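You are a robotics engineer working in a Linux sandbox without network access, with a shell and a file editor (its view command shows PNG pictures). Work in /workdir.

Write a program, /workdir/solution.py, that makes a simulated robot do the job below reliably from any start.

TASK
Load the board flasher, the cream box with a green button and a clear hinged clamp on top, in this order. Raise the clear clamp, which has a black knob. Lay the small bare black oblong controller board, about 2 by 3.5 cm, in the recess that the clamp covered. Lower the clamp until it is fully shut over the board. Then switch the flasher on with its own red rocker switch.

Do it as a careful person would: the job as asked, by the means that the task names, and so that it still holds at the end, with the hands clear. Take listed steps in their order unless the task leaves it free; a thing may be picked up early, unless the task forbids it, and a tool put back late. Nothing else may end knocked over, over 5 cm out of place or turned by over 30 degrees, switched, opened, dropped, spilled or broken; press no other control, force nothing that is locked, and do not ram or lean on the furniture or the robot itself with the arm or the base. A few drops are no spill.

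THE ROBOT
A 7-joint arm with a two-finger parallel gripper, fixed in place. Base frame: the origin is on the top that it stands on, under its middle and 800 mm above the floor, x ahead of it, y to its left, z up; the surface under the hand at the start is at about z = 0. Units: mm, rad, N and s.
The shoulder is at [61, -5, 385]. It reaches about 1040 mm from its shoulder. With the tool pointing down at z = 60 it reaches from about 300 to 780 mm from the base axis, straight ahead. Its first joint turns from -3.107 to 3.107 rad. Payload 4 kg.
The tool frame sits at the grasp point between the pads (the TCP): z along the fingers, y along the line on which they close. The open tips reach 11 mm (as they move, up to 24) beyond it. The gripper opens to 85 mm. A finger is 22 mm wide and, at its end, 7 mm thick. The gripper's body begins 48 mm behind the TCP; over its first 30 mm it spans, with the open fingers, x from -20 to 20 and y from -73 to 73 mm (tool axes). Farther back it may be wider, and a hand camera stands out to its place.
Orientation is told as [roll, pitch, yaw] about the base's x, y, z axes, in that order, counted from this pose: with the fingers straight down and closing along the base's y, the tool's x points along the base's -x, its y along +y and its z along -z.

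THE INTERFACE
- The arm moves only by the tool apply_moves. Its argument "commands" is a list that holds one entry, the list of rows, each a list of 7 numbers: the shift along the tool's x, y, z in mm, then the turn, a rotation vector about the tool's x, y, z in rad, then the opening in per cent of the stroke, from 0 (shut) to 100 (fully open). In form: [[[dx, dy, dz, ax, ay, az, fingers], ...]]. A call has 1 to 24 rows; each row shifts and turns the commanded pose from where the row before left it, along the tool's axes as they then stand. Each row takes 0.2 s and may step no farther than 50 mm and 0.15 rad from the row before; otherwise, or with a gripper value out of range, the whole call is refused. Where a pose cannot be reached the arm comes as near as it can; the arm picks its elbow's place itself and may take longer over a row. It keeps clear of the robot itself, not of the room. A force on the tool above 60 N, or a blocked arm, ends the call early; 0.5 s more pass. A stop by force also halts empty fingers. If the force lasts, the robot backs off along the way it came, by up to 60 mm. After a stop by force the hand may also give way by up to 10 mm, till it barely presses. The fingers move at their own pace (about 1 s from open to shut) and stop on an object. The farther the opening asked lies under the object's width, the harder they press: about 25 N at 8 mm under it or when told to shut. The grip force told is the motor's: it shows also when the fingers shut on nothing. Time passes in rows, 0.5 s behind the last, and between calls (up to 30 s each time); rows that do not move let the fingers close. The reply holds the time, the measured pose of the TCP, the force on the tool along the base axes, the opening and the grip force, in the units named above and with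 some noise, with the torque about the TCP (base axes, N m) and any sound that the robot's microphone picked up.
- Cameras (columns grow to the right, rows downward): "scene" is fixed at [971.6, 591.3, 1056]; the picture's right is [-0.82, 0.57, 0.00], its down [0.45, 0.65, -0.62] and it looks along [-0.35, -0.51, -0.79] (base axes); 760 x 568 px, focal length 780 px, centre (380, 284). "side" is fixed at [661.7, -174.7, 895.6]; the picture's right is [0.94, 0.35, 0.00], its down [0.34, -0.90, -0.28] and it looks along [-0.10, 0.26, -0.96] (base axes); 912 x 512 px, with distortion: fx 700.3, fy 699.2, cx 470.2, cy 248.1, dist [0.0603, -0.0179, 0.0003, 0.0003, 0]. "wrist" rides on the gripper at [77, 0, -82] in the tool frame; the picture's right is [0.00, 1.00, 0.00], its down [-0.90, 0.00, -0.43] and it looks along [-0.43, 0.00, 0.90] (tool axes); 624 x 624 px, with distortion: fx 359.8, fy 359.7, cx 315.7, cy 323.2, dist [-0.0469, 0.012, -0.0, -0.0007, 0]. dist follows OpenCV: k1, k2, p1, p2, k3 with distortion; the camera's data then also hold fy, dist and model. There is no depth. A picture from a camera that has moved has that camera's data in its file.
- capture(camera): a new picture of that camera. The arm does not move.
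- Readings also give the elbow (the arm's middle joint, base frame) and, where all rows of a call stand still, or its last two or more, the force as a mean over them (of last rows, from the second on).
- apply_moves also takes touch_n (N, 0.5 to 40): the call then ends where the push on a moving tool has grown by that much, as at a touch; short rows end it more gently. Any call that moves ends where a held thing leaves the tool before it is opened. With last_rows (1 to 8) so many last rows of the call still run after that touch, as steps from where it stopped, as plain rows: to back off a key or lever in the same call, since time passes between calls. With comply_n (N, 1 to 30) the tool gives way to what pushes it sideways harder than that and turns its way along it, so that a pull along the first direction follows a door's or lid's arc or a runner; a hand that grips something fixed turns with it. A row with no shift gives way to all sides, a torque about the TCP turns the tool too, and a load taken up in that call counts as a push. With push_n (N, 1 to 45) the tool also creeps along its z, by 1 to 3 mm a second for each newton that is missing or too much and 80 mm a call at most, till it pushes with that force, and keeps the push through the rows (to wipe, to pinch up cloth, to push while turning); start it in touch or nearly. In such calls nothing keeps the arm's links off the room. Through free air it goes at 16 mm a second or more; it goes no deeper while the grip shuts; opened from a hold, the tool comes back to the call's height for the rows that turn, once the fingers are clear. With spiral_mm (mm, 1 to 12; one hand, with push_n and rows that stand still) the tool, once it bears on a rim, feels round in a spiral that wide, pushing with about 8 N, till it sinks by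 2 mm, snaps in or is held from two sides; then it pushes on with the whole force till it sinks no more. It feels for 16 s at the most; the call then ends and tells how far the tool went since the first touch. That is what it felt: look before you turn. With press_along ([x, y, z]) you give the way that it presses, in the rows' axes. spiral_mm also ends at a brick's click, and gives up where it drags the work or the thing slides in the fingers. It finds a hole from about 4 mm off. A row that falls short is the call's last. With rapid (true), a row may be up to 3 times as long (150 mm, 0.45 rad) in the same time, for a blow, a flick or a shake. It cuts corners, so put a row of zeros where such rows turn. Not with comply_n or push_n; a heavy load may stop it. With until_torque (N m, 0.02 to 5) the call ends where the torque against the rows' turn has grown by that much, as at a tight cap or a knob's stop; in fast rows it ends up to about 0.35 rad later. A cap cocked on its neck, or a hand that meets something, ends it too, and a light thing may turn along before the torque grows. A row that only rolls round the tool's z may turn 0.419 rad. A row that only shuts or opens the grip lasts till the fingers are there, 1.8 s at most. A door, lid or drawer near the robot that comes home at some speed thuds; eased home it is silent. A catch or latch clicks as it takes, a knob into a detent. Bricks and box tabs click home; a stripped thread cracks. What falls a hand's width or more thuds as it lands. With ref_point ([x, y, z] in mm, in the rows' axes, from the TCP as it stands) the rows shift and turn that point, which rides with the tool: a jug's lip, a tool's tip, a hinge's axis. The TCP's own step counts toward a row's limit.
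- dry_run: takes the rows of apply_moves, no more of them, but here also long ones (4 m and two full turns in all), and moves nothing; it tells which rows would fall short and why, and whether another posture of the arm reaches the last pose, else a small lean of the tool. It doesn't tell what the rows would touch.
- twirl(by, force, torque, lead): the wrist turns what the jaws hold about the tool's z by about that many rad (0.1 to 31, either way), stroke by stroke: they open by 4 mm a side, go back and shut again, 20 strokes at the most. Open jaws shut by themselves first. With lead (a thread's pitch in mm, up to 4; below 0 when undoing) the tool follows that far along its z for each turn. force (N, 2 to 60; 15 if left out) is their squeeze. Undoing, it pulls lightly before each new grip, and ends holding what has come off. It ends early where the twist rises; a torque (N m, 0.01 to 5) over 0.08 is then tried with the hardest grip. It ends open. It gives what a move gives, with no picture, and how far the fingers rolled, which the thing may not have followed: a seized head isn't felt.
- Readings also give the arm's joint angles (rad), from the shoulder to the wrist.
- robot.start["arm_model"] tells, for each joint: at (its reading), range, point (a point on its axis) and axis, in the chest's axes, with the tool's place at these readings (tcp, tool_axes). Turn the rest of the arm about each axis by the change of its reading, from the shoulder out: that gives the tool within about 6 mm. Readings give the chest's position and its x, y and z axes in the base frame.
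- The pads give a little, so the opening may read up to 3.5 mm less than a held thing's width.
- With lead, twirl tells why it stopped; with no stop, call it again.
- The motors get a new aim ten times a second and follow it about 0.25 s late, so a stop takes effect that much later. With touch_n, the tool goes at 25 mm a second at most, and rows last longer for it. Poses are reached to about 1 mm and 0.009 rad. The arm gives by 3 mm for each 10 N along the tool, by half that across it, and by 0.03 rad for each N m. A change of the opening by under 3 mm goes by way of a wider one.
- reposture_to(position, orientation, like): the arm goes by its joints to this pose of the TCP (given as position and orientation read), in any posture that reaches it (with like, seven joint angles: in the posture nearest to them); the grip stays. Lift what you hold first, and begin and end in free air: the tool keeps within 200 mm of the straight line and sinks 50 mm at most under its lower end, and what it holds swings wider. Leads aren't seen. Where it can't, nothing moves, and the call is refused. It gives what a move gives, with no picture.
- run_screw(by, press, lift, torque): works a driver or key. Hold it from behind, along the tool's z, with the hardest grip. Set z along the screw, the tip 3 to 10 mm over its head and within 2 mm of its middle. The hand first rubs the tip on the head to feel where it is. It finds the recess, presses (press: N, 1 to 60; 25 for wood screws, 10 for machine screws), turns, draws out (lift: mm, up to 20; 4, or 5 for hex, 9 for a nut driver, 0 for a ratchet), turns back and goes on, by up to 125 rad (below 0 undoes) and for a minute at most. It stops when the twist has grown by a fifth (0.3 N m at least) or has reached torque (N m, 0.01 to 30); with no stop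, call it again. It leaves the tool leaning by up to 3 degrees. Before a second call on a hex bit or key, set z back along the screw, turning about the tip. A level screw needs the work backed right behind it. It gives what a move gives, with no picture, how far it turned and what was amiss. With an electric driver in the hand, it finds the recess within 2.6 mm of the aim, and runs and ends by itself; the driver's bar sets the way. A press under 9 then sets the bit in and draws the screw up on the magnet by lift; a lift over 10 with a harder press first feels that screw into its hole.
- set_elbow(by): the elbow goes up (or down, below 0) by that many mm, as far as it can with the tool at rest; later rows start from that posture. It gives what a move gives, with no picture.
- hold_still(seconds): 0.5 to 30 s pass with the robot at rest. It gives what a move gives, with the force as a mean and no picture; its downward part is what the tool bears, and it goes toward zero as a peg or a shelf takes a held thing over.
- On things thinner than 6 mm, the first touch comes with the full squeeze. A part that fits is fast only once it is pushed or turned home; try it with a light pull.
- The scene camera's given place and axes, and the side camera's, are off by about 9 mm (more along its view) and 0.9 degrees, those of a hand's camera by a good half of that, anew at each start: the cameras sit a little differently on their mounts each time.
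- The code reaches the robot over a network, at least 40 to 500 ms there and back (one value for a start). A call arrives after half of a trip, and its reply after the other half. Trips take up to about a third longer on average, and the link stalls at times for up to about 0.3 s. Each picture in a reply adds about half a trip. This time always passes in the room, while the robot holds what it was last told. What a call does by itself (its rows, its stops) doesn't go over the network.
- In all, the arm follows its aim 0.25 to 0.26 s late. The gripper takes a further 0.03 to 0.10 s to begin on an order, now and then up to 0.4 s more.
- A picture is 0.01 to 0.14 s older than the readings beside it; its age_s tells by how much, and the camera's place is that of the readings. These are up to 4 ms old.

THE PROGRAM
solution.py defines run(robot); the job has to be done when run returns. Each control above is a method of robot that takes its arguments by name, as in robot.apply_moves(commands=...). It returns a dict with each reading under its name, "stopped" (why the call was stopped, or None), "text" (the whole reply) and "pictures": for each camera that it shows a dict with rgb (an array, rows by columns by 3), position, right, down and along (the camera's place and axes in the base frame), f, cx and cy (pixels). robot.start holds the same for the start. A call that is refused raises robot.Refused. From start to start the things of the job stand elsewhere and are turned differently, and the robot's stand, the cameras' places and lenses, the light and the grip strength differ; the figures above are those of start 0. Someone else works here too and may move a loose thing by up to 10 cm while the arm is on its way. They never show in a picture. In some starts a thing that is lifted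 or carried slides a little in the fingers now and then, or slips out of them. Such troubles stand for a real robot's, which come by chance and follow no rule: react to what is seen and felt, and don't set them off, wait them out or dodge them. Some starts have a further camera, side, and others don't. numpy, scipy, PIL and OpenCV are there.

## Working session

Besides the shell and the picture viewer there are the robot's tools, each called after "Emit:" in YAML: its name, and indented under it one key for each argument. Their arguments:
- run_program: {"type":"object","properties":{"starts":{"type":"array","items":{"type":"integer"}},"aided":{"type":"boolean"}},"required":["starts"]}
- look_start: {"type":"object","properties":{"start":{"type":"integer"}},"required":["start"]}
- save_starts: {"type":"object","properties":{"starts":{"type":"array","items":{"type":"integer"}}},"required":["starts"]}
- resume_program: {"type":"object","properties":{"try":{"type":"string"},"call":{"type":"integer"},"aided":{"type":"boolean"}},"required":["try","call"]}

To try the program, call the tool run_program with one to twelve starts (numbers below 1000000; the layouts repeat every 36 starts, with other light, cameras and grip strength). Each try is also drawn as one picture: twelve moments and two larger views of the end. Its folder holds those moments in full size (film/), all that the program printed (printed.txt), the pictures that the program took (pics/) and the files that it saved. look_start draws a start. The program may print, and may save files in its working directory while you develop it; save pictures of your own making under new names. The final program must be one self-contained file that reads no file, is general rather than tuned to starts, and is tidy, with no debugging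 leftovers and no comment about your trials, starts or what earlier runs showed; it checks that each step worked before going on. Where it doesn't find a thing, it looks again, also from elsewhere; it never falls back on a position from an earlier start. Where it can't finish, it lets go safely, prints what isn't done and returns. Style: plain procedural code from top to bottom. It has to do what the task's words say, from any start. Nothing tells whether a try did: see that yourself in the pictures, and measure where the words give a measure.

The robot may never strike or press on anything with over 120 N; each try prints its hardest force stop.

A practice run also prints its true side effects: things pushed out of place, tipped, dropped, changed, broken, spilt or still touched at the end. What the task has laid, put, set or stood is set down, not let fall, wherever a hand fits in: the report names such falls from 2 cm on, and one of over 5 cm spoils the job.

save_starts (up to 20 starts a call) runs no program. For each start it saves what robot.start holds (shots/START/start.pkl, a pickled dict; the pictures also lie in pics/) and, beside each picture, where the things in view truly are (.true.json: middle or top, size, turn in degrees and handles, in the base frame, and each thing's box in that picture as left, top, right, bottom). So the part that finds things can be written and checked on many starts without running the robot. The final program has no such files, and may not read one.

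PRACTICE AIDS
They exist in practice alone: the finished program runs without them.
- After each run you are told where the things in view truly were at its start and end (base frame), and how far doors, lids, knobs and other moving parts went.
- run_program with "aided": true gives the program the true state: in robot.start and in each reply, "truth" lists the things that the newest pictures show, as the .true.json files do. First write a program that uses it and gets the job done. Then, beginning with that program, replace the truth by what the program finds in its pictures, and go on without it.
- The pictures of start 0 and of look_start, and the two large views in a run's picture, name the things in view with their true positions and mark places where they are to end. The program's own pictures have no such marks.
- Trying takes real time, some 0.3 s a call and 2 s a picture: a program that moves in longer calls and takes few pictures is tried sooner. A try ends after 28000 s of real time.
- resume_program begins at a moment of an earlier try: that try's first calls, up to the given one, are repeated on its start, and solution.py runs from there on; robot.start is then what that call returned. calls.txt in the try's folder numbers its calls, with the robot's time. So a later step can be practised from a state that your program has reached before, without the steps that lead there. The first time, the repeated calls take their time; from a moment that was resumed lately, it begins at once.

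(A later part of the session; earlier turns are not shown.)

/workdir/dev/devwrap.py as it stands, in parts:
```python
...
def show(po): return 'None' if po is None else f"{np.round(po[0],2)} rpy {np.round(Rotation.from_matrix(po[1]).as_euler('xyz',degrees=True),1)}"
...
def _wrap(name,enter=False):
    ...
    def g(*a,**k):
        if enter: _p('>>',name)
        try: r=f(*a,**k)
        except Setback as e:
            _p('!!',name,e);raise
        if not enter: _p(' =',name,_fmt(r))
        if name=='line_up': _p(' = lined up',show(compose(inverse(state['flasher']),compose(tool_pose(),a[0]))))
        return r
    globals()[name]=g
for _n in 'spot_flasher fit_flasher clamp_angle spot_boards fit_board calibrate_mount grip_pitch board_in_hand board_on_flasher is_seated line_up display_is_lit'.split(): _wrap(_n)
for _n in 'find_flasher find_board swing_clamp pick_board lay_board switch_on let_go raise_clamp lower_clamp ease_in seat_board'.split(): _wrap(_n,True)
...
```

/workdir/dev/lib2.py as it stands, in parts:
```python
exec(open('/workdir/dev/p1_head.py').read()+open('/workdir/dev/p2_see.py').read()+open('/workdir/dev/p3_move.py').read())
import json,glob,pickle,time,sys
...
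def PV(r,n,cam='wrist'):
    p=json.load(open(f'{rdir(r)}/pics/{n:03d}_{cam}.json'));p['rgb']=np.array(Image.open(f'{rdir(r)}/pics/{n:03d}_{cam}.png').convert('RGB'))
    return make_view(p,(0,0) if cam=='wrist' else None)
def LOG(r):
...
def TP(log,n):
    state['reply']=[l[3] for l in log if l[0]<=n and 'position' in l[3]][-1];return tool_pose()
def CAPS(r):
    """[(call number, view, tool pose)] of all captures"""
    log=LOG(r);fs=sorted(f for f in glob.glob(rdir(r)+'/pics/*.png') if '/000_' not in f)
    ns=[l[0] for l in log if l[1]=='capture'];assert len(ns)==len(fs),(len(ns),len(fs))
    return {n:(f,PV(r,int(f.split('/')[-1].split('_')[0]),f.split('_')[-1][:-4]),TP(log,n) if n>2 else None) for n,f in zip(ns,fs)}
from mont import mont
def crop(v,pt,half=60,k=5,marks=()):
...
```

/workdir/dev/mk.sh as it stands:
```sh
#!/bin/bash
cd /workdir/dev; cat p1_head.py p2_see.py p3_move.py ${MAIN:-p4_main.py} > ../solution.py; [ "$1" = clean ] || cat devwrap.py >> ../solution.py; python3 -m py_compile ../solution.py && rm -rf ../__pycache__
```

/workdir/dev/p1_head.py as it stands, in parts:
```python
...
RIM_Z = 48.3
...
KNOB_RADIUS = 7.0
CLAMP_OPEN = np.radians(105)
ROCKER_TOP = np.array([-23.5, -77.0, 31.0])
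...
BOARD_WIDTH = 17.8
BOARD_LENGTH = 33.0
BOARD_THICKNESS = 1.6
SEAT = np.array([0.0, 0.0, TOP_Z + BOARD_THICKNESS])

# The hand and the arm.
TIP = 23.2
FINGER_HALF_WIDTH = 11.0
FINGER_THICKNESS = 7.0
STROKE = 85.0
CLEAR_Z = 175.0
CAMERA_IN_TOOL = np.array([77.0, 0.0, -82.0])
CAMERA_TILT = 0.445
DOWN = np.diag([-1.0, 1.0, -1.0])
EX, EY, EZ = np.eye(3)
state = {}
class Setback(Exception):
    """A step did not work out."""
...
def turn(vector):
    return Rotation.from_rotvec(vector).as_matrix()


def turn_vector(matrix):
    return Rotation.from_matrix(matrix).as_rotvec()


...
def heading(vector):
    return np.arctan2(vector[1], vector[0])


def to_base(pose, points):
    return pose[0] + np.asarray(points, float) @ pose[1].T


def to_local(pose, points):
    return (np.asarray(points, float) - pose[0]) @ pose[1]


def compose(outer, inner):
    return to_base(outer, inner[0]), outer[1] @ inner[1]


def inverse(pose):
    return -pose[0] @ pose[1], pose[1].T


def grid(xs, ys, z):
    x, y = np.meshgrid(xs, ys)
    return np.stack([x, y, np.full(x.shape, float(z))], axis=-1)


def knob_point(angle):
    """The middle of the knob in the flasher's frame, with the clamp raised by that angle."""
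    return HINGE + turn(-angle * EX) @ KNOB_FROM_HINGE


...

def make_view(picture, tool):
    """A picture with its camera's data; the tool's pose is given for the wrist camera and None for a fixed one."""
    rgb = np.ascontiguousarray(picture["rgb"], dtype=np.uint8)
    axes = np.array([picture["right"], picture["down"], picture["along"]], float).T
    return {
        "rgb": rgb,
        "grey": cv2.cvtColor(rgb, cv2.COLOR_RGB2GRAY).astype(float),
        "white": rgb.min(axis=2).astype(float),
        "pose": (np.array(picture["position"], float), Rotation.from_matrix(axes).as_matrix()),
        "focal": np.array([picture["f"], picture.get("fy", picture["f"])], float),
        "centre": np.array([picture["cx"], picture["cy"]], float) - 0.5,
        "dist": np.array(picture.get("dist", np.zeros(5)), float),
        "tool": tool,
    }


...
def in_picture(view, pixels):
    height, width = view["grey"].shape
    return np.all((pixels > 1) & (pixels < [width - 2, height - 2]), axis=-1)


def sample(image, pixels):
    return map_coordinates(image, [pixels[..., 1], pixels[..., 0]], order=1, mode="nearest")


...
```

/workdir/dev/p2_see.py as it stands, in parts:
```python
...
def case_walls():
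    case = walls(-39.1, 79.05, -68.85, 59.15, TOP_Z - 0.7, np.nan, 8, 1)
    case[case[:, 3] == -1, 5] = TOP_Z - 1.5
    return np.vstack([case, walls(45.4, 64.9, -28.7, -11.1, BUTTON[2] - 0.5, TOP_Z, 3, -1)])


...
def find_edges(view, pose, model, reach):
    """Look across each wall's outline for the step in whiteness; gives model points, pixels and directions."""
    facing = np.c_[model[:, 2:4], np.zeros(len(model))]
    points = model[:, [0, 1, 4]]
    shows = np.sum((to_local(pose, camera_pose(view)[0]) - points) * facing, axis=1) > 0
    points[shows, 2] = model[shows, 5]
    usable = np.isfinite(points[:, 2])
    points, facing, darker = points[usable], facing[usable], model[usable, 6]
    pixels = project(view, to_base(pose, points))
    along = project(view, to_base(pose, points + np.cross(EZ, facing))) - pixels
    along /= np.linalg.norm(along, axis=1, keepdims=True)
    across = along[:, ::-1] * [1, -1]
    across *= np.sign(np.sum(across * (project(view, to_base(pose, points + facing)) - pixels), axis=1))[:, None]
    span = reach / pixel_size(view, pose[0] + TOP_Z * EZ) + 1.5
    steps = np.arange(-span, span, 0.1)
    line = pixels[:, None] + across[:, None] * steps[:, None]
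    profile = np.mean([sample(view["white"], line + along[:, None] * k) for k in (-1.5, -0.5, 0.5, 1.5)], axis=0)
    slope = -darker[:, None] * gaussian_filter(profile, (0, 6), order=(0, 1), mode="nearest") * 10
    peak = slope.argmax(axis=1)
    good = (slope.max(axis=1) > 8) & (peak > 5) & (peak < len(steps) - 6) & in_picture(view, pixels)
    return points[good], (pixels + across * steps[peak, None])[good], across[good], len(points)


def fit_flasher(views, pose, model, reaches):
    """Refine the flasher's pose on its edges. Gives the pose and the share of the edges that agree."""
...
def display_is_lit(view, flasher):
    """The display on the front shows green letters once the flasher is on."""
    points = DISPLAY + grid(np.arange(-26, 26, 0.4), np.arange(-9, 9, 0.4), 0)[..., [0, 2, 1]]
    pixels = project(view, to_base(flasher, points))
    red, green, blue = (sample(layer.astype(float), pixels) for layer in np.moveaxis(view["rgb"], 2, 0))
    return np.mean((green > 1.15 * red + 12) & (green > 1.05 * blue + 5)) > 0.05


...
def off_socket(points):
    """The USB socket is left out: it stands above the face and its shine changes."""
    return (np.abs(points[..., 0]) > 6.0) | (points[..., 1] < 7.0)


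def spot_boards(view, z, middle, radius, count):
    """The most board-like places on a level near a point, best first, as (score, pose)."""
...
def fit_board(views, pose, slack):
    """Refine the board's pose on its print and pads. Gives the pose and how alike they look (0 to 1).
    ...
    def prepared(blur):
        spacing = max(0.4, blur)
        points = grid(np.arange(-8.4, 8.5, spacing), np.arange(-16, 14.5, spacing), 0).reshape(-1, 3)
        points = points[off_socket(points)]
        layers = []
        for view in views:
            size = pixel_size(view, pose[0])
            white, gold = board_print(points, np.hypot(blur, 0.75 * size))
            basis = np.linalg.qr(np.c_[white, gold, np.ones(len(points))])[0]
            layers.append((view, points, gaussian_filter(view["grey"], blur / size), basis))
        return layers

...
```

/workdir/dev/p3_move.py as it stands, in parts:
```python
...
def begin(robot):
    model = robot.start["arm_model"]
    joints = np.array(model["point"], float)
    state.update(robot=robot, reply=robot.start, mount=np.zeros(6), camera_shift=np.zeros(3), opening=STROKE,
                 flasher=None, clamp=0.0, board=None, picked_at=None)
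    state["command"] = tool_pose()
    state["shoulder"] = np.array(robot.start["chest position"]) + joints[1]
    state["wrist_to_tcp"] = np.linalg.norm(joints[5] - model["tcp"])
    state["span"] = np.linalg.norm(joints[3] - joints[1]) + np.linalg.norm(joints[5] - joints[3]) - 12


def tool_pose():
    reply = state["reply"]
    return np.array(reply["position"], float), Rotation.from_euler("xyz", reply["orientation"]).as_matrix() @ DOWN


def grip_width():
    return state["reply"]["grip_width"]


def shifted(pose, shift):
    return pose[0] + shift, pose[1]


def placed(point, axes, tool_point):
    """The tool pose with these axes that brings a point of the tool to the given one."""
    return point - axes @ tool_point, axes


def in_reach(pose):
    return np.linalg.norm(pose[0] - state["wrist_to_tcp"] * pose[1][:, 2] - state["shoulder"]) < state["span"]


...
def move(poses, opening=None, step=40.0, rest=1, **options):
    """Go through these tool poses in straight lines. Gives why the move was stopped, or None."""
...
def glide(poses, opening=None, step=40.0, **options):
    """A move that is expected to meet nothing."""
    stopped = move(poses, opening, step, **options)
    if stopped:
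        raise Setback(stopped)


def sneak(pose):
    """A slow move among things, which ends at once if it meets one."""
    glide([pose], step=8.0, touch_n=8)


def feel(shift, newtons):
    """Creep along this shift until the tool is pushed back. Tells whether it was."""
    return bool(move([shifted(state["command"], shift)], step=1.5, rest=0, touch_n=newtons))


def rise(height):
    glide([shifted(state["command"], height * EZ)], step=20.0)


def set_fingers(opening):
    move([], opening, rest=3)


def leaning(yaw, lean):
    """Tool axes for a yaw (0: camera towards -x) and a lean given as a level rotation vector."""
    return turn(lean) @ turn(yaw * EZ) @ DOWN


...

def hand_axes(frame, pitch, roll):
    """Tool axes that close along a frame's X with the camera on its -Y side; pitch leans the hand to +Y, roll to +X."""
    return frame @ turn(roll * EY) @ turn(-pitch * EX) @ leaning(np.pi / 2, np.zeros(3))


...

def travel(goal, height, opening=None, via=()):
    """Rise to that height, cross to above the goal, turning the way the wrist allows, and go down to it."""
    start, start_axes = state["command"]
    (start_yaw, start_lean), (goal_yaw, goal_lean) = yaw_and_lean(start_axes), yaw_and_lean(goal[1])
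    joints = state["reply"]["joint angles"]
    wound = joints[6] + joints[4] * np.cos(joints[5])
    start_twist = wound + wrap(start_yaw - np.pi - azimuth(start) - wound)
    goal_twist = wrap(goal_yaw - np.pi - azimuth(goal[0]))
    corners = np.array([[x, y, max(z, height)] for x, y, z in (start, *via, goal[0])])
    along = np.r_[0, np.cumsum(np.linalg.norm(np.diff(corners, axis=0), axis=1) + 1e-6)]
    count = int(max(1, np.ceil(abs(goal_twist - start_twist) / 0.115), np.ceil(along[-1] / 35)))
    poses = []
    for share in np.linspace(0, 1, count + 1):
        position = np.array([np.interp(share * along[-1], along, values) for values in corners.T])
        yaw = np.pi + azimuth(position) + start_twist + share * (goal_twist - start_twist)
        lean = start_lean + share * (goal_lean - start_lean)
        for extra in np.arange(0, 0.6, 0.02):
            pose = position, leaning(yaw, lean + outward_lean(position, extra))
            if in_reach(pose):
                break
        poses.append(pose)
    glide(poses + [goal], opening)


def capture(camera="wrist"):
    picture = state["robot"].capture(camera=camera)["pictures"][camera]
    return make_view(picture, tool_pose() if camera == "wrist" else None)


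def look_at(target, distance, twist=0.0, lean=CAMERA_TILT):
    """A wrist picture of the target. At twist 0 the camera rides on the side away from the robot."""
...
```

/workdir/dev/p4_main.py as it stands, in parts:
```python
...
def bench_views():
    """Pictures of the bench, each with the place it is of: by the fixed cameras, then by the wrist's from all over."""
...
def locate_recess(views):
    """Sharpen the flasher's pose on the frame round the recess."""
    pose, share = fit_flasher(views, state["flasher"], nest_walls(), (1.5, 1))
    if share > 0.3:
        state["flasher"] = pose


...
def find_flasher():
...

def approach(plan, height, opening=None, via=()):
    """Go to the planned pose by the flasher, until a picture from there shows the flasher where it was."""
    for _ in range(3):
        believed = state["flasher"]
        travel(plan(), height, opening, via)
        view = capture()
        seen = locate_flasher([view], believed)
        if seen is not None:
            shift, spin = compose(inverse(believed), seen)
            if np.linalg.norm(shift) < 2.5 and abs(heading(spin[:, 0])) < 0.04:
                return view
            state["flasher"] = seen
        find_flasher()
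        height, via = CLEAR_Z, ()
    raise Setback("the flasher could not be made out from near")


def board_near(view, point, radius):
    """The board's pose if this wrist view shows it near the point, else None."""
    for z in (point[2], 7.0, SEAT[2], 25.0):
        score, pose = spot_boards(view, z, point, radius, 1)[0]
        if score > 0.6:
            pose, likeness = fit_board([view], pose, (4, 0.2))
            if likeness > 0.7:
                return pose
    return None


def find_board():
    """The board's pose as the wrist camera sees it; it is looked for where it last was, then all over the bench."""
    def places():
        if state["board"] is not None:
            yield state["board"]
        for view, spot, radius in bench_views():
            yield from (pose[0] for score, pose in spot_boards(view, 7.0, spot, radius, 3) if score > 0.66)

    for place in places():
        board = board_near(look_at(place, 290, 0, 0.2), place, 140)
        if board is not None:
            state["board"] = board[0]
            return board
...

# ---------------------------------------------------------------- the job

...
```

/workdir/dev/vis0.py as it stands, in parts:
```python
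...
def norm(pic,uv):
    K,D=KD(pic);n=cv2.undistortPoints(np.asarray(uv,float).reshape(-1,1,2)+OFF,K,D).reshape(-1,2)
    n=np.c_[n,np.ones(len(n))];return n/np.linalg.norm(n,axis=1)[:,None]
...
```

```bash
cd /workdir/dev && mkdir -p v1 && cp p?_*.py v1/ && python3 - <<'E'
import re
def sub(f,a,b,c=1):
    s=open(f).read(); assert s.count(a)>=1,(f,a); open(f,'w').write(s.replace(a,b) if c==0 else s.replace(a,b,c))
sub('p1_head.py','BOARD_THICKNESS = 1.6\n','BOARD_THICKNESS = 1.6\nSOCKET_WIDTH = 8.8\n')
# see
sub('p2_see.py','''    good = (slope.max(axis=1) > 8) & (peak > 5) & (peak < len(steps) - 6) & in_picture(view, pixels)
    return points[good], (pixels + across * steps[peak, None])[good], across[good], len(points)''',
'''    shown = in_picture(view, pixels) & ~behind_fingers(view, to_base(pose, points))
    good = shown & (slope.max(axis=1) > 8) & (peak > 5) & (peak < len(steps) - 6)
    return points[good], (pixels + across * steps[peak, None])[good], across[good], max(24, shown.sum())''')
sub('p2_see.py','''        points = points[off_socket(points)]
        layers = []
        for view in views:
            size''','''        layers = []
        for view in views:
            points = face[off_socket(face) & ~behind_fingers(view, to_base(pose, face))]
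            size''')
sub('p2_see.py','points = grid(np.arange(-8.4, 8.5, spacing)','face = grid(np.arange(-8.4, 8.5, spacing)')
sub('p1_head.py','''def make_view(picture, tool):
    """A picture with its camera's data; the tool's pose is given for the wrist camera and None for a fixed one."""''','''def make_view(picture, tool, opening):
    """A picture with its camera's data; the tool's pose is given for the wrist camera and None for a fixed one."""''')
sub('p1_head.py','''        "tool": tool,
''','''        "tool": tool,
        "opening": opening,
''')
sub('p1_head.py','''def sample(image''','''def behind_fingers(view, points):
    """Which of these points the fingers hide from the wrist camera."""
    local = to_local(view["tool"], points)
    share = (CAMERA_IN_TOOL[0] - FINGER_HALF_WIDTH - 1) / np.maximum(CAMERA_IN_TOOL[0] - local[..., 0], 1.0)
    passing = CAMERA_IN_TOOL + share[..., None] * (local - CAMERA_IN_TOOL)
    thickness = FINGER_THICKNESS + 2 + np.clip(0.7 * (-passing[..., 2]), 0, 25)
    return ((share < 1) & (passing[..., 2] < TIP + 2) & (np.abs(local[..., 1]) > view["opening"] / 2 - 1)
            & (np.abs(passing[..., 1]) < view["opening"] / 2 + thickness))


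def sample(image''')
sub('p3_move.py','else None)\n','else None, grip_width())\n')
sub('p3_move.py','- joints[3]) - 12','- joints[3]) - 9')
s=open('p3_move.py').read()
a=s.index('def hand_axes');b=s.index('def travel')
s=s[:a]+'''def hand_pose(frame, point, tool_point, pitch, roll):
    """The tool pose that brings a point of the tool to a point of the frame.

    The fingers close along the frame's X, with the camera on its -Y side. Pitch leans the hand to +Y, roll to +X.
    """
    axes = frame[1] @ turn(roll * EY) @ turn(-pitch * EX) @ leaning(np.pi / 2, np.zeros(3))
    return placed(to_base(frame, point), axes, tool_point)


def choose_lean(plan, pitches, wanted, roll_weight=3.0, rolls=np.arange(-0.6, 0.61, 0.02)):
    """The (pitch, roll) nearest the wanted pitch for which the planned pose is in reach."""
    for pitch, roll in sorted(itertools.product(pitches, rolls),
                              key=lambda lean: np.hypot(lean[0] - wanted, roll_weight * lean[1])):
        if in_reach(plan(pitch, roll)):
            return pitch, roll
    raise Setback("the place is out of reach")


'''+s[b:]
s=s.replace('''    glide(poses + [goal], opening)
''','''    glide(poses + [goal], opening, rest=2)
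    if np.linalg.norm(tool_pose()[0] - goal[0]) > 3:
        state["command"] = tool_pose()
        glide([goal], rest=2)


def line_up(goal, point, tolerance):
    """The arm settles a little off each aim, so aim anew until this point of the tool is where the goal has it."""
    sneak(goal)
    for attempt in range(40):
        now = tool_pose()
        miss = to_base(goal, point) - to_base(now, point)
        spin = turn_vector(goal[1] @ now[1].T)
        across = abs(miss @ goal[1][:, 1]) + abs(spin[2]) * BOARD_LENGTH / 2
        if max(across, 0.4 * np.linalg.norm(miss)) < tolerance + 0.01 * attempt:
            return
        position, axes = state["command"]
        glide([placed(position + axes @ point + 0.6 * miss, turn(0.4 * spin) @ axes, point)], rest=2)
''')
open('p3_move.py','w').write(s)

s=open('p4_main.py').read()
a=s.index('def approach');b=s.index('# ---------------------------------------------------------------- the job')
s=s[:a]+'''def approach(plan, height, opening=None, via=()):
    """Go to the planned pose by the flasher, until a picture from there shows the flasher where it was."""
    for _ in range(3):
        travel(plan(), height, opening, via)
        view = capture()
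        seen, share = fit_flasher([view], state["flasher"], case_walls(), (5, 2.5, 1.5))
        shift, spin = compose(inverse(state["flasher"]), seen)
        if share > 0.45 and np.linalg.norm(shift) < 2.5 and abs(heading(spin[:, 0])) < 0.04:
            return view
        find_flasher()
        height, via = CLEAR_Z, ()
    raise Setback("the flasher could not be made out from near")


def board_near(view, point, radius, levels):
    """The board's pose if this wrist view shows it near the point and on one of the levels, else None."""
    score, pose = max((spot_boards(view, z, point, radius, 1)[0] for z in levels), key=lambda found: found[0])
    if score > 0.6:
        pose, likeness = fit_board([view], pose, (4, 0.2))
        if likeness > 0.65:
            return pose
    return None


def find_board():
    """The board's pose as the wrist camera sees it; it is looked for where it last was, then all over the bench."""
    def places():
        if state["board"] is not None:
            yield state["board"]
        for view, spot, radius in bench_views():
            yield from (pose[0] for score, pose in spot_boards(view, 7.0, spot, radius, 3) if score > 0.66)

    for place in places():
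        board = board_near(look_at(place, 290, 0, 0.2), place, 140, (7.0, 27.0, SEAT[2]))
        if board is not None:
            state["board"] = board[0]
            return board
    raise Setback("the board was not found")


# ---------------------------------------------------------------- the clamp

def knob_path(first, last):
    """Tool poses that carry the pinched knob from one angle of the clamp to another.

    They run a little under the knob's arc where the clamp stands upright, so that the loose flasher stays put.
    """
    def plan(angle, pinch):
        return functools.partial(hand_pose, state["flasher"], knob_point(angle) - 1.2 * np.sin(angle) * EZ, pinch)

    pitches = np.arange(-0.7, 0.5, 0.02)
    roll = max((choose_lean(plan(angle, TIP * EZ), pitches, 0, 2.0)[1] for angle in (first, last)), key=abs)
    open_pitch = choose_lean(plan(max(first, last), TIP * EZ), pitches, 0, rolls=[roll])[0]
    pinch = np.array([np.clip(2.5 - 10 * open_pitch, 2.5, 5.5), 0, TIP - 4.5])
    poses = []
    for angle in np.linspace(first, last, 2 + int(abs(last - first) / 0.085)):
        pitch = choose_lean(plan(angle, pinch), np.arange(-0.7, 0.5, 0.005), 0, rolls=[roll])[0]
        if angle - pitch < 2.12 or not poses:
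            poses.append(plan(angle, pinch)(pitch, roll))
    return poses


def swing_clamp(angle):
    """Pinch the knob, lead the clamp along its arc to that angle, let go and look at the result."""
    approach(lambda: shifted(knob_path(state["clamp"], angle)[0], 30 * EZ), CLEAR_Z, 30)
    path = knob_path(state["clamp"], angle)
    sneak(path[0])
    set_fingers(0)
    if abs(grip_width() - 2 * KNOB_RADIUS) < 3.5:
        stopped = move(path[1:])
        if angle == 0 and not stopped:
            feel(-4 * EZ, 4)
    set_fingers(28)
    rise(35)
    find_flasher()


def clamp_is_up():
    """The more the hand has to lean to the hinge over the recess, the farther the clamp must be open."""
    return state["clamp"] > np.clip(1.58 + 0.8 * seat_pitch(), 1.3, 1.7)


def raise_clamp(attempt):
    find_flasher()
    if not clamp_is_up():
        swing_clamp(CLAMP_OPEN)
    if not clamp_is_up():
        raise Setback("the clamp is not up")


def lower_clamp(attempt):
    """Shut the clamp. If it keeps standing off, the board is in its way and is laid anew."""
    if attempt % 3 == 2:
        raise_clamp(0)
        seat_board(0)
    elif attempt:
        find_flasher()
    swing_clamp(0)
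    if state["clamp"] > np.radians(0.7):
        raise Setback("the clamp is not shut")


# ---------------------------------------------------------------- the board

def low_corner(pitch):
    """The middle of the fingertips' lowest edge, in the tool frame."""
    return np.array([-FINGER_HALF_WIDTH if pitch > 0 else FINGER_HALF_WIDTH, 0, TIP])


def socket_grip(board, pitch, roll):
    """The tool pose with the fingertips on the board's face, on both sides of its socket."""
    level = board[0], turn(heading(board[1][:, 0]) * EZ)
    spot = to_local(level, to_base(board, [0, 16.0 if pitch > 0 else 8.5, 0]))
    return hand_pose(level, spot, low_corner(pitch), pitch, roll)


def seat_pitch():
    """How the hand has to lean to reach the board's socket in the recess."""
    seated = compose(state["flasher"], (SEAT + 3 * EZ, np.eye(3)))
    return choose_lean(functools.partial(socket_grip, seated), PITCHES, -0.06)[0]


def board_in_hand(view, gripped):
    """The held board's pose in the tool frame, starting from how it was gripped."""
    if abs(grip_width() - SOCKET_WIDTH) > 2.5:
        raise Setback("the board is not in the fingers")
    board, likeness = fit_board([view], compose(view["tool"], gripped), (0.05, 0.1))
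    if likeness < 0.5:
        raise Setback("the board sits askew in the fingers")
    return compose(inverse(view["tool"]), board)


def pick_board():
    """Take the board by its socket, leaning as the hand will have to at the recess. Gives its pose in the tool frame."""
    board = find_board()
    lean = choose_lean(functools.partial(socket_grip, board), PITCHES, seat_pitch())
    travel(shifted(socket_grip(board, *lean), 35 * EZ), CLEAR_Z, SOCKET_WIDTH + 5)
    believed, board = board, board_near(capture(), board[0], 50, [board[0][2]])
    if board is None or np.linalg.norm(board[0] - believed[0]) > 12:
        raise Setback("the board is no longer where it was")
    line_up(shifted(socket_grip(board, *lean), 7 * EZ), TIP * EZ, 0.7)
    if not feel(-13 * EZ, 3):
        raise Setback("the fingers did not find the board")
    state["picked_at"] = tool_pose()
    set_fingers(0)
    lying = compose(inverse(tool_pose()), board)
    lowest = to_local(lying, low_corner(lean[0]))[2]
    gripped = (lying[0] + lowest * lying[1][:, 2]) * [1, 0, 1], lying[1]
    rise(25)
    return board_in_hand(capture(), gripped)


def release_pose(held, gap):
    """The tool pose that holds the board that far over the rim, its socket end a little low and short of its place."""
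    def plan(pitch, roll):
        axes = hand_pose((np.zeros(3), np.eye(3)), np.zeros(3), np.zeros(3), pitch, roll)[1]
        axes = turn((np.pi / 2 - heading(axes @ held[1][:, 1])) * EZ) @ axes
        signs = np.array(list(itertools.product((-1, 1), (-1, 1), (1,))))
        tips = signs * [FINGER_HALF_WIDTH, SOCKET_WIDTH / 2 + FINGER_THICKNESS, TIP]
        corners = to_base(held, signs * [BOARD_WIDTH / 2, BOARD_LENGTH / 2, -BOARD_THICKNESS])
        depth = -((np.vstack([tips, corners]) - held[0]) @ axes.T)[:, 2].min()
        return compose(state["flasher"], placed(np.array([0, -1.2, RIM_Z + gap + depth]), axes, held[0]))

    level_pitch = np.arctan2(held[1][0, 2], -held[1][2, 2])
    return plan(*choose_lean(plan, np.arange(-0.7, 0.34, 0.01), level_pitch + 0.05))


def lay_board(held):
    """Carry the board low, round the raised clamp, set its socket end into the recess, slide it home and let go."""
    side, behind, _ = to_local(state["flasher"], tool_pose()[0])
    via = [to_base(state["flasher"], [np.sign(side) * 110, -10, 0])] if behind > 0 else []
    view = approach(lambda: release_pose(held, 30), 100.0, via=via)
    locate_recess([view])
    held = board_in_hand(view, held)
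    sneak(release_pose(held, 7))
    view = capture()
    locate_recess([view])
    held = board_in_hand(view, held)
    line_up(release_pose(held, 1.5), held[0], 0.2)
    feel(-6 * EZ, 2.5)
    move([shifted(state["command"], 2.4 * state["flasher"][1][:, 1])], step=0.8)
    set_fingers(SOCKET_WIDTH + 5)
    state["picked_at"], state["board"] = None, to_base(state["flasher"], SEAT)
    glide([shifted(state["command"], 8 * EZ), shifted(state["command"], 40 * EZ)], step=16.0)


def board_on_flasher():
    """The board's pose in the flasher's frame, from two views over the recess."""
    position, axes = state["command"]
    sideways = state["flasher"][1][:, 0]
    views = [capture()]
    glide([(position + 60 * np.sign(sideways @ (state["shoulder"] - position)) * sideways, axes)])
    views.append(capture())
    glide([(position, axes)])
    locate_recess(views)
    board = board_near(views[0], to_base(state["flasher"], SEAT), 45, [SEAT[2] + 1])
    if board is None:
        raise Setback("the board is not at the recess")
    return compose(inverse(state["flasher"]), fit_board(views, board, (4, 0.4))[0])


def is_seated(board):
    """A board with an end or a side on the rim is tilted, and one that lies across the rim is high."""
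    (x, y, z), (roll, pitch, upright) = board[0], board[1][:, 2]
    return np.hypot(x, y) < 1.6 and z < SEAT[2] + 2.2 and abs(pitch) < 0.045 and abs(roll) < 0.08 and board[1][1, 1] > 0.99


def ease_in(board):
    """Slide a board that rests on the rim into the recess, under the shut fingertips."""
    flasher = state["flasher"]
    downhill = board[1][:, 2] * [1, 1, 0]
    slide = 2.0 * downhill / max(np.linalg.norm(downhill), 0.06) - 2.0 * board[0] * [1, 1, 0]
    slide = np.clip(slide, [-4, -9, 0], [4, 9, 0])
    spot = to_base(board, [0, -3, 0]) - 0.5 * slide

    def plan(pitch, roll):
        return hand_pose(flasher, spot + 6 * EZ, low_corner(pitch) + np.clip(50 * roll, -4, 4) * EY, pitch, roll)

    above = plan(*choose_lean(plan, PITCHES[np.abs(PITCHES) > 0.19], -0.2))
    tip = to_local(above, to_base(flasher, spot + 6 * EZ))
    glide([shifted(above, 25 * EZ)], 0)
    sneak(above)
    if feel(-10 * EZ, 3):
        move([], rest=3, push_n=4)
        state["command"] = tool_pose()
        square = turn(-1.5 * heading(board[1][:, 0]) * EZ) @ state["command"][1]
        move([placed(to_base(state["command"], tip) + flasher[1] @ slide, square, tip)], step=0.7, push_n=4)
        state["command"] = tool_pose()
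    glide([shifted(state["command"], 10 * EZ), shifted(above, 35 * EZ)], step=20.0)
    set_fingers(25)


def seat_board(attempt):
    lay_board(pick_board())
    for _ in range(5):
        board = board_on_flasher()
        if is_seated(board):
            return
        if np.linalg.norm(board[0][:2]) > 6 or board[1][1, 1] < 0.97:
            break
        ease_in(board)
    raise Setback("the board does not lie flat in the recess")


# ---------------------------------------------------------------- the rocker

def switch_on(attempt):
    """Press the rocker's upper half in with the edge of the shut fingertips, until the display lights."""
    def plan(pitch, roll):
        spot = ROCKER_TOP + [0, -7, max(0.0, 20 * pitch - 4)]
        return hand_pose(state["flasher"], spot, np.array([-FINGER_HALF_WIDTH, 0, TIP]), pitch, roll)

    def ready():
        return plan(*choose_lean(plan, PITCHES, -0.1, 0.8))

    if attempt:
        find_flasher()
    view = approach(lambda: shifted(ready(), 60 * EZ), CLEAR_Z, STROKE)
    if not display_is_lit(view, state["flasher"]):
        set_fingers(0)
        glide([shifted(ready(), 25 * EZ)], step=20.0)
        sneak(ready())
        feel((12.5 + attempt) * state["flasher"][1][:, 1], 8)
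        glide([ready(), shifted(ready(), 60 * EZ)], step=20.0)
        set_fingers(STROKE)
        if not display_is_lit(capture(), state["flasher"]):
            raise Setback("the display is dark")


'''+s[b:]
open('p4_main.py','w').write(s)
sub('p1_head.py','DOWN = np','PITCHES = np.arange(-0.6, 0.33, 0.02)\nDOWN = np')
sub('devwrap.py',"show(compose(inverse(state['flasher']),compose(tool_pose(),a[0]))))","show(compose(inverse(a[0]),tool_pose())))")
sub('devwrap.py',"grip_pitch","seat_pitch")
sub('lib2.py',"return make_view(p,(0,0) if cam=='wrist' else None)","return make_view(p,(0,0) if cam=='wrist' else None,85)")
sub('lib2.py',"    return {n:(f,PV(","    R= {n:(f,PV(")
sub('lib2.py',"from mont","    for n,(f,v,t) in R.items():\n        if v['tool'] is not None: v['tool']=t;TP(log,n);v['opening']=grip_width()\n    return R\nfrom mont")
E
./mk.sh; grep -n "hand_axes\|grip_pitch" ../solution.py
```

```text
(no output)
```

Emit:
run_program:
  starts: [5,30,3,25]
  aided: true

```text
start 5: the program ran to its end; ended at 282 s after 98 calls; force stops 0; side effects: controller was dropped, not set down; controller board was let fall 6 cm into its place; picture: runs/012_start5/film.png
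truly, at the start (base frame, mm): flasher clamp middle [846.0, 85.0, 57.0], turned to -0.0 degrees (shut 0.0, open 105.0); controller board middle [535.0, -63.0, 7.0], turned 23.0 degrees; flasher nest top [846.0, 85.0, 45.0], turned -60.0 degrees; flasher switch middle [770.0, 69.0, 25.0], turned to -12.0 degrees (shut -12.0, open 12.0); test key a middle [561.0, -242.0, 44.0], slid to -0.0 (shut 0.0, open 4.0); test key s middle [581.0, -262.0, 44.0], slid to -0.0 (shut 0.0, open 4.0); test key d middle [601.0, -281.0, 44.0], slid to -0.0 (shut 0.0, open 4.0); key tester switch middle [538.0, -256.0, 21.0], turned to -12.0 degrees (shut -12.0, open 12.0); test key f middle [621.0, -301.0, 44.0], slid to -0.0 (shut 0.0, open 4.0); cross screwdriver middle [537.0, -184.0, 15.0], turned 43.0 degrees; key tester middle [610.0, -252.0, 20.0], turned -45.0 degrees; block battery middle [662.0, -251.0, 31.0], turned -45.0 degrees; wrapped base plate middle [416.0, -76.0, 9.0], turned -45.0 degrees; keycap puller middle [686.0, -185.0, 8.0], turned -37.0 degrees; brown key switch middle [647.0, -389.0, 12.0], turned -39.0 degrees; brown key switch middle [663.0, -376.0, 12.0], turned -169.0 degrees
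truly, at the end (base frame, mm): flasher clamp middle [887.0, 109.0, 97.0], turned to 94.0 degrees (shut 0.0, open 105.0); controller board middle [617.0, -27.0, 2.0], turned 137.0 degrees; flasher nest top [848.0, 86.0, 45.0], turned -59.0 degrees; flasher switch middle [772.0, 69.0, 25.0], turned to -12.0 degrees (shut -12.0, open 12.0); cable middle [556.0, -25.0, 6.0], turned to 0.0 degrees (shut -55.0, open 55.0); cable middle [602.0, 18.0, 6.0], turned to 0.0 degrees (shut -55.0, open 55.0); white ribbon cable middle [538.0, -7.0, 6.0], turned -45.0 degrees; white ribbon cable middle [583.0, 36.0, 6.0], turned -45.0 degrees; cable middle [565.0, 52.0, 6.0], turned to -0.0 degrees (shut -55.0, open 55.0); cable middle [521.0, 10.0, 6.0], turned to -0.0 degrees (shut -55.0, open 55.0); cable middle [641.0, 56.0, 6.0], turned to 0.0 degrees (shut -55.0, open 55.0); white ribbon cable middle [624.0, 75.0, 6.0], turned -45.0 degrees; cable middle [547.0, 70.0, 6.0], turned to -0.0 degrees (shut -55.0, open 55.0); cable middle [504.0, 28.0, 6.0], turned to -0.0 degrees (shut -55.0, open 55.0); cable middle [607.0, 92.0, 6.0], turned to -0.0 degrees (shut -55.0, open 55.0); rainbow ribbon cable middle [516.0, 72.0, 5.0], turned -45.0 degrees
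truly, parts that move: flasher clamp turns from 0 (shut) to 105 (open) degrees: -0 at the start, -0 to 94 on the way, 94 at the end; flasher switch turns from -12 (shut) to 12 (open) degrees: -12 at the start, -12 to -12 on the way, -12 at the end; test key a slides from 0 (shut) to 4 (open) mm: -0 at the start, -0 to -0 on the way, -0 at the end; test key s slides from 0 (shut) to 4 (open) mm: -0 at the start, -0 to -0 on the way, -0 at the end; test key d slides from 0 (shut) to 4 (open) mm: -0 at the start, -0 to -0 on the way, -0 at the end; key tester switch turns from -12 (shut) to 12 (open) degrees: -12 at the start, -12 to -12 on the way, -12 at the end; test key f slides from 0 (shut) to 4 (open) mm: -0 at the start, -0 to -0 on the way, -0 at the end; cable turns from -55 (shut) to 55 (open) degrees: 0 at the start, 0 to 0 on the way, 0 at the end
Setback: stopped in row 9: the held thing left the tool; the commanded pose is now the measured one
Setback: the board is not in the fingers
Setback: the board is not in the fingers
Setback: the board is not in the fingers
Setback: the board is not in the fingers
Setback: the board is not in the fingers
Not done: laying the board in the recess, shutting the clamp, switching the flasher on

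start 30: the program ran to its end; ended at 194 s after 89 calls; force stops 0; side effects: none; picture: runs/012_start30/film.png
truly, at the start (base frame, mm): flasher clamp middle [885.0, 50.0, 57.0], turned to -0.0 degrees (shut 0.0, open 105.0); controller board middle [595.0, -87.0, 8.0], turned -42.0 degrees; flasher nest top [884.0, 50.0, 46.0], turned -134.0 degrees; flasher switch middle [849.0, 119.0, 25.0], turned to -12.0 degrees (shut -12.0, open 12.0); test key a middle [597.0, -277.0, 44.0], slid to -0.0 (shut 0.0, open 4.0); test key s middle [617.0, -297.0, 44.0], slid to -0.0 (shut 0.0, open 4.0); cross screwdriver middle [573.0, -219.0, 15.0], turned 43.0 degrees; key tester switch middle [574.0, -292.0, 21.0], turned to -12.0 degrees (shut -12.0, open 12.0); test key d middle [636.0, -317.0, 44.0], slid to -0.0 (shut 0.0, open 4.0); wrapped base plate middle [451.0, -111.0, 9.0], turned -45.0 degrees; key tester middle [646.0, -288.0, 20.0], turned -45.0 degrees; test key f middle [656.0, -337.0, 44.0], slid to -0.0 (shut 0.0, open 4.0); block battery middle [697.0, -286.0, 31.0], turned -45.0 degrees; cable middle [591.0, -61.0, 6.0], turned to 0.0 degrees (shut -55.0, open 55.0); white ribbon cable middle [574.0, -43.0, 6.0], turned -45.0 degrees; cable middle [484.0, -19.0, 5.0], turned to 0.0 degrees (shut -55.0, open 55.0)
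truly, at the end (base frame, mm): flasher clamp middle [886.0, 49.0, 57.0], turned to 0.2 degrees (shut 0.0, open 105.0); controller board middle [886.0, 49.0, 49.0], turned -134.0 degrees; flasher nest top [885.0, 49.0, 46.0], turned -134.0 degrees; flasher switch middle [850.0, 118.0, 25.0], turned to 12.0 degrees (shut -12.0, open 12.0); flash button middle [832.0, 24.0, 48.0], slid to -0.0 (shut 0.0, open 3.0); board flasher middle [867.0, 39.0, 31.0], turned -134.0 degrees; bag of audio jacks middle [717.0, 104.0, 8.0], turned -45.0 degrees; bag of diodes middle [670.0, 153.0, 9.0], turned -45.0 degrees; board flasher cord middle [971.0, 53.0, 9.0]; cable middle [676.0, 21.0, 6.0], turned to 0.0 degrees (shut -55.0, open 55.0); white ribbon cable middle [659.0, 39.0, 6.0], turned -45.0 degrees; board flasher plug middle [1073.0, 111.0, 88.0], turned -45.0 degrees; cable middle [642.0, 57.0, 6.0], turned to -0.0 degrees (shut -55.0, open 55.0); cable middle [625.0, 75.0, 6.0], turned to -0.0 degrees (shut -55.0, open 55.0); bag of thumb boards middle [627.0, 199.0, 7.0], turned -45.0 degrees; cable middle [616.0, 94.0, 5.0], turned to -0.0 degrees (shut -55.0, open 55.0)
truly, parts that move: flasher clamp turns from 0 (shut) to 105 (open) degrees: -0 at the start, -0 to 90.1 on the way, 0.2 at the end; flasher switch turns from -12 (shut) to 12 (open) degrees: -12 at the start, -12 to 12 on the way, 12 at the end; test key a slides from 0 (shut) to 4 (open) mm: -0 at the start, -0 to -0 on the way, -0 at the end; test key s slides from 0 (shut) to 4 (open) mm: -0 at the start, -0 to -0 on the way, -0 at the end; key tester switch turns from -12 (shut) to 12 (open) degrees: -12 at the start, -12 to -12 on the way, -12 at the end; test key d slides from 0 (shut) to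 4 (open) mm: -0 at the start, -0 to -0 on the way, -0 at the end; test key f slides from 0 (shut) to 4 (open) mm: -0 at the start, -0 to -0 on the way, -0 at the end; cable turns from -55 (shut) to 55 (open) degrees: 0 at the start, 0 to 0 on the way, 0 at the end
The board is clamped in the flasher and the flasher is on.

start 3: the program ran to its end; ended at 537 s after 278 calls; force stops 0; side effects: none; picture: runs/012_start3/film.png
truly, at the start (base frame, mm): flasher clamp middle [793.0, -4.0, 57.0], turned to -0.0 degrees (shut 0.0, open 105.0); controller board middle [480.0, 55.0, 9.0], turned -45.0 degrees; flasher nest top [794.0, -4.0, 45.0], turned 76.0 degrees; flasher switch middle [859.0, -46.0, 25.0], turned to -12.0 degrees (shut -12.0, open 12.0); test key a middle [526.0, -206.0, 44.0], slid to -0.0 (shut 0.0, open 4.0); test key s middle [546.0, -226.0, 44.0], slid to -0.0 (shut 0.0, open 4.0); test key d middle [566.0, -246.0, 44.0], slid to -0.0 (shut 0.0, open 4.0); cross screwdriver middle [502.0, -148.0, 15.0], turned 43.0 degrees; key tester switch middle [503.0, -221.0, 21.0], turned to -12.0 degrees (shut -12.0, open 12.0); test key f middle [586.0, -266.0, 44.0], slid to -0.0 (shut 0.0, open 4.0); key tester middle [575.0, -217.0, 20.0], turned -45.0 degrees; block battery middle [626.0, -215.0, 31.0], turned -45.0 degrees; keycap puller middle [651.0, -149.0, 8.0], turned -37.0 degrees; cable middle [521.0, 10.0, 6.0], turned to 0.0 degrees (shut -55.0, open 55.0); wrapped base plate middle [381.0, -41.0, 9.0], turned -45.0 degrees; white ribbon cable middle [503.0, 28.0, 6.0], turned -45.0 degrees
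truly, at the end (base frame, mm): flasher clamp middle [794.0, -5.0, 57.0], turned to 0.2 degrees (shut 0.0, open 105.0); controller board middle [794.0, -6.0, 48.0], turned 76.0 degrees; flasher nest top [795.0, -6.0, 45.0], turned 76.0 degrees; flasher switch middle [860.0, -48.0, 25.0], turned to -12.0 degrees (shut -12.0, open 12.0); flash button middle [828.0, 43.0, 47.0], slid to -0.0 (shut 0.0, open 3.0); board flasher middle [805.0, 12.0, 31.0], turned 76.0 degrees; label printer switch middle [883.0, -138.0, 31.0], turned to -12.0 degrees (shut -12.0, open 12.0); trackball middle [785.0, -162.0, 21.0], turned -45.0 degrees; label printer lid middle [982.0, -92.0, 82.0], turned to -0.0 degrees (shut 0.0, open 105.0); ball rest ring middle [785.0, -162.0, 4.0], turned -45.0 degrees; print button middle [949.0, -168.0, 80.0], slid to -0.0 (shut 0.0, open 3.0); label printer middle [953.0, -122.0, 39.0], turned -45.0 degrees; board flasher cord middle [859.0, 134.0, 17.0]; keycap puller middle [651.0, -149.0, 8.0], turned -37.0 degrees; case screw middle [760.0, -231.0, 7.0], turned 25.0 degrees; number keycap middle [864.0, -241.0, 22.0], turned -45.0 degrees
truly, parts that move: flasher clamp turns from 0 (shut) to 105 (open) degrees: -0 at the start, -0 to 104.9 on the way, 0.2 at the end; flasher switch turns from -12 (shut) to 12 (open) degrees: -12 at the start, -12 to -12 on the way, -12 at the end; test key a slides from 0 (shut) to 4 (open) mm: -0 at the start, -0 to -0 on the way, -0 at the end; test key s slides from 0 (shut) to 4 (open) mm: -0 at the start, -0 to -0 on the way, -0 at the end; test key d slides from 0 (shut) to 4 (open) mm: -0 at the start, -0 to -0 on the way, -0 at the end; key tester switch turns from -12 (shut) to 12 (open) degrees: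 -12 at the start, -12 to -12 on the way, -12 at the end; test key f slides from 0 (shut) to 4 (open) mm: -0 at the start, -0 to -0 on the way, -0 at the end; cable turns from -55 (shut) to 55 (open) degrees: 0 at the start, 0 to 0 on the way, 0 at the end
Setback: the flasher could not be made out from near
Setback: the flasher could not be made out from near
Setback: the flasher could not be made out from near
Setback: the flasher could not be made out from near
Setback: the flasher could not be made out from near
Setback: the flasher could not be made out from near
Not done: switching the flasher on

start 25: the program ran to its end; ended at 346 s after 184 calls; force stops 0; side effects: none; picture: runs/012_start25/film.png
truly, at the start (base frame, mm): flasher clamp middle [895.0, -28.0, 57.0], turned to -0.0 degrees (shut 0.0, open 105.0); controller board middle [538.0, -70.0, 7.0], turned -45.0 degrees; flasher nest top [895.0, -28.0, 45.0], turned 38.0 degrees; flasher switch middle [920.0, -101.0, 25.0], turned to -12.0 degrees (shut -12.0, open 12.0); sensor chip middle [533.0, 105.0, 12.0], turned -50.0 degrees; sensor lens middle [550.0, 118.0, 12.0], turned -51.0 degrees; sensor box lid middle [593.0, 130.0, 18.0], turned to 160.1 degrees (shut 0.0, open 182.0); round sensor board middle [560.0, 88.0, 11.0], turned -51.0 degrees; wrapped holder board middle [522.0, 176.0, 7.0], turned -45.0 degrees; sensor box middle [552.0, 96.0, 9.0], turned -51.0 degrees; desk mat middle [513.0, 159.0, 3.0], turned -45.0 degrees; controller box lid middle [512.0, 65.0, 8.0], turned to 180.3 degrees (shut 0.0, open 182.0); bag of rubber pads middle [461.0, 129.0, 7.0], turned -45.0 degrees; flattened mat sleeve middle [448.0, 119.0, 0.0], turned -45.0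 degrees; cable middle [573.0, 56.0, 5.0], turned to -0.0 degrees (shut -55.0, open 55.0); cable middle [595.0, 75.0, 5.0], turned to -0.0 degrees (shut -55.0, open 55.0)
truly, at the end (base frame, mm): flasher clamp middle [889.0, -27.0, 57.0], turned to -0.0 degrees (shut 0.0, open 105.0); controller board middle [889.0, -28.0, 48.0], turned 37.0 degrees; flasher nest top [889.0, -28.0, 45.0], turned 36.0 degrees; flasher switch middle [912.0, -102.0, 25.0], turned to 12.0 degrees (shut -12.0, open 12.0); label printer lid middle [1053.0, -163.0, 82.0], turned to -0.0 degrees (shut 0.0, open 105.0); flash button middle [946.0, -12.0, 47.0], slid to -0.0 (shut 0.0, open 3.0); label printer switch middle [954.0, -208.0, 31.0], turned to -12.0 degrees (shut -12.0, open 12.0); board flasher middle [909.0, -20.0, 31.0], turned 36.0 degrees; print button middle [1020.0, -239.0, 80.0], slid to -0.0 (shut 0.0, open 3.0); label printer middle [1023.0, -193.0, 39.0], turned -45.0 degrees; trackball middle [856.0, -233.0, 21.0], turned -45.0 degrees; ball rest ring middle [856.0, -233.0, 4.0], turned -45.0 degrees; number keycap middle [935.0, -312.0, 22.0], turned -45.0 degrees; number keycap middle [955.0, -332.0, 22.0], turned -45.0 degrees; case screw middle [837.0, -317.0, 7.0], turned 101.0 degrees; keycap sampler middle [955.0, -332.0, 9.0], turned -45.0 degrees
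truly, parts that move: flasher clamp turns from 0 (shut) to 105 (open) degrees: -0 at the start, -0 to 104.7 on the way, -0 at the end; flasher switch turns from -12 (shut) to 12 (open) degrees: -12 at the start, -12 to 12 on the way, 12 at the end; sensor box lid turns from 0 (shut) to 182 (open) degrees: 160.1 at the start, 160.1 to 160.1 on the way, 160.1 at the end; controller box lid turns from 0 (shut) to 182 (open) degrees: 180.3 at the start, 180.3 to 180.3 on the way, 180.3 at the end; cable turns from -55 (shut) to 55 (open) degrees: -0 at the start, -0 to -0 on the way, -0 at the end; cable turns from -55 (shut) to 55 (open) degrees: -0 at the start, -0 to -0 on the way, -0 at the end; flash button slides from 0 (shut) to 3 (open) mm: -0 at the start, -0 to -0 on the way, -0 at the end; cable turns from -55 (shut) to 55 (open) degrees: 0 at the start, 0 to 0 on the way, 0 at the end
Setback: the board does not lie flat in the recess
Setback: stopped in row 4: the force on the tool changed by as much as was asked; the commanded pose now lies on the row's line, as far along as the tool got
The board is clamped in the flasher and the flasher is on.
```

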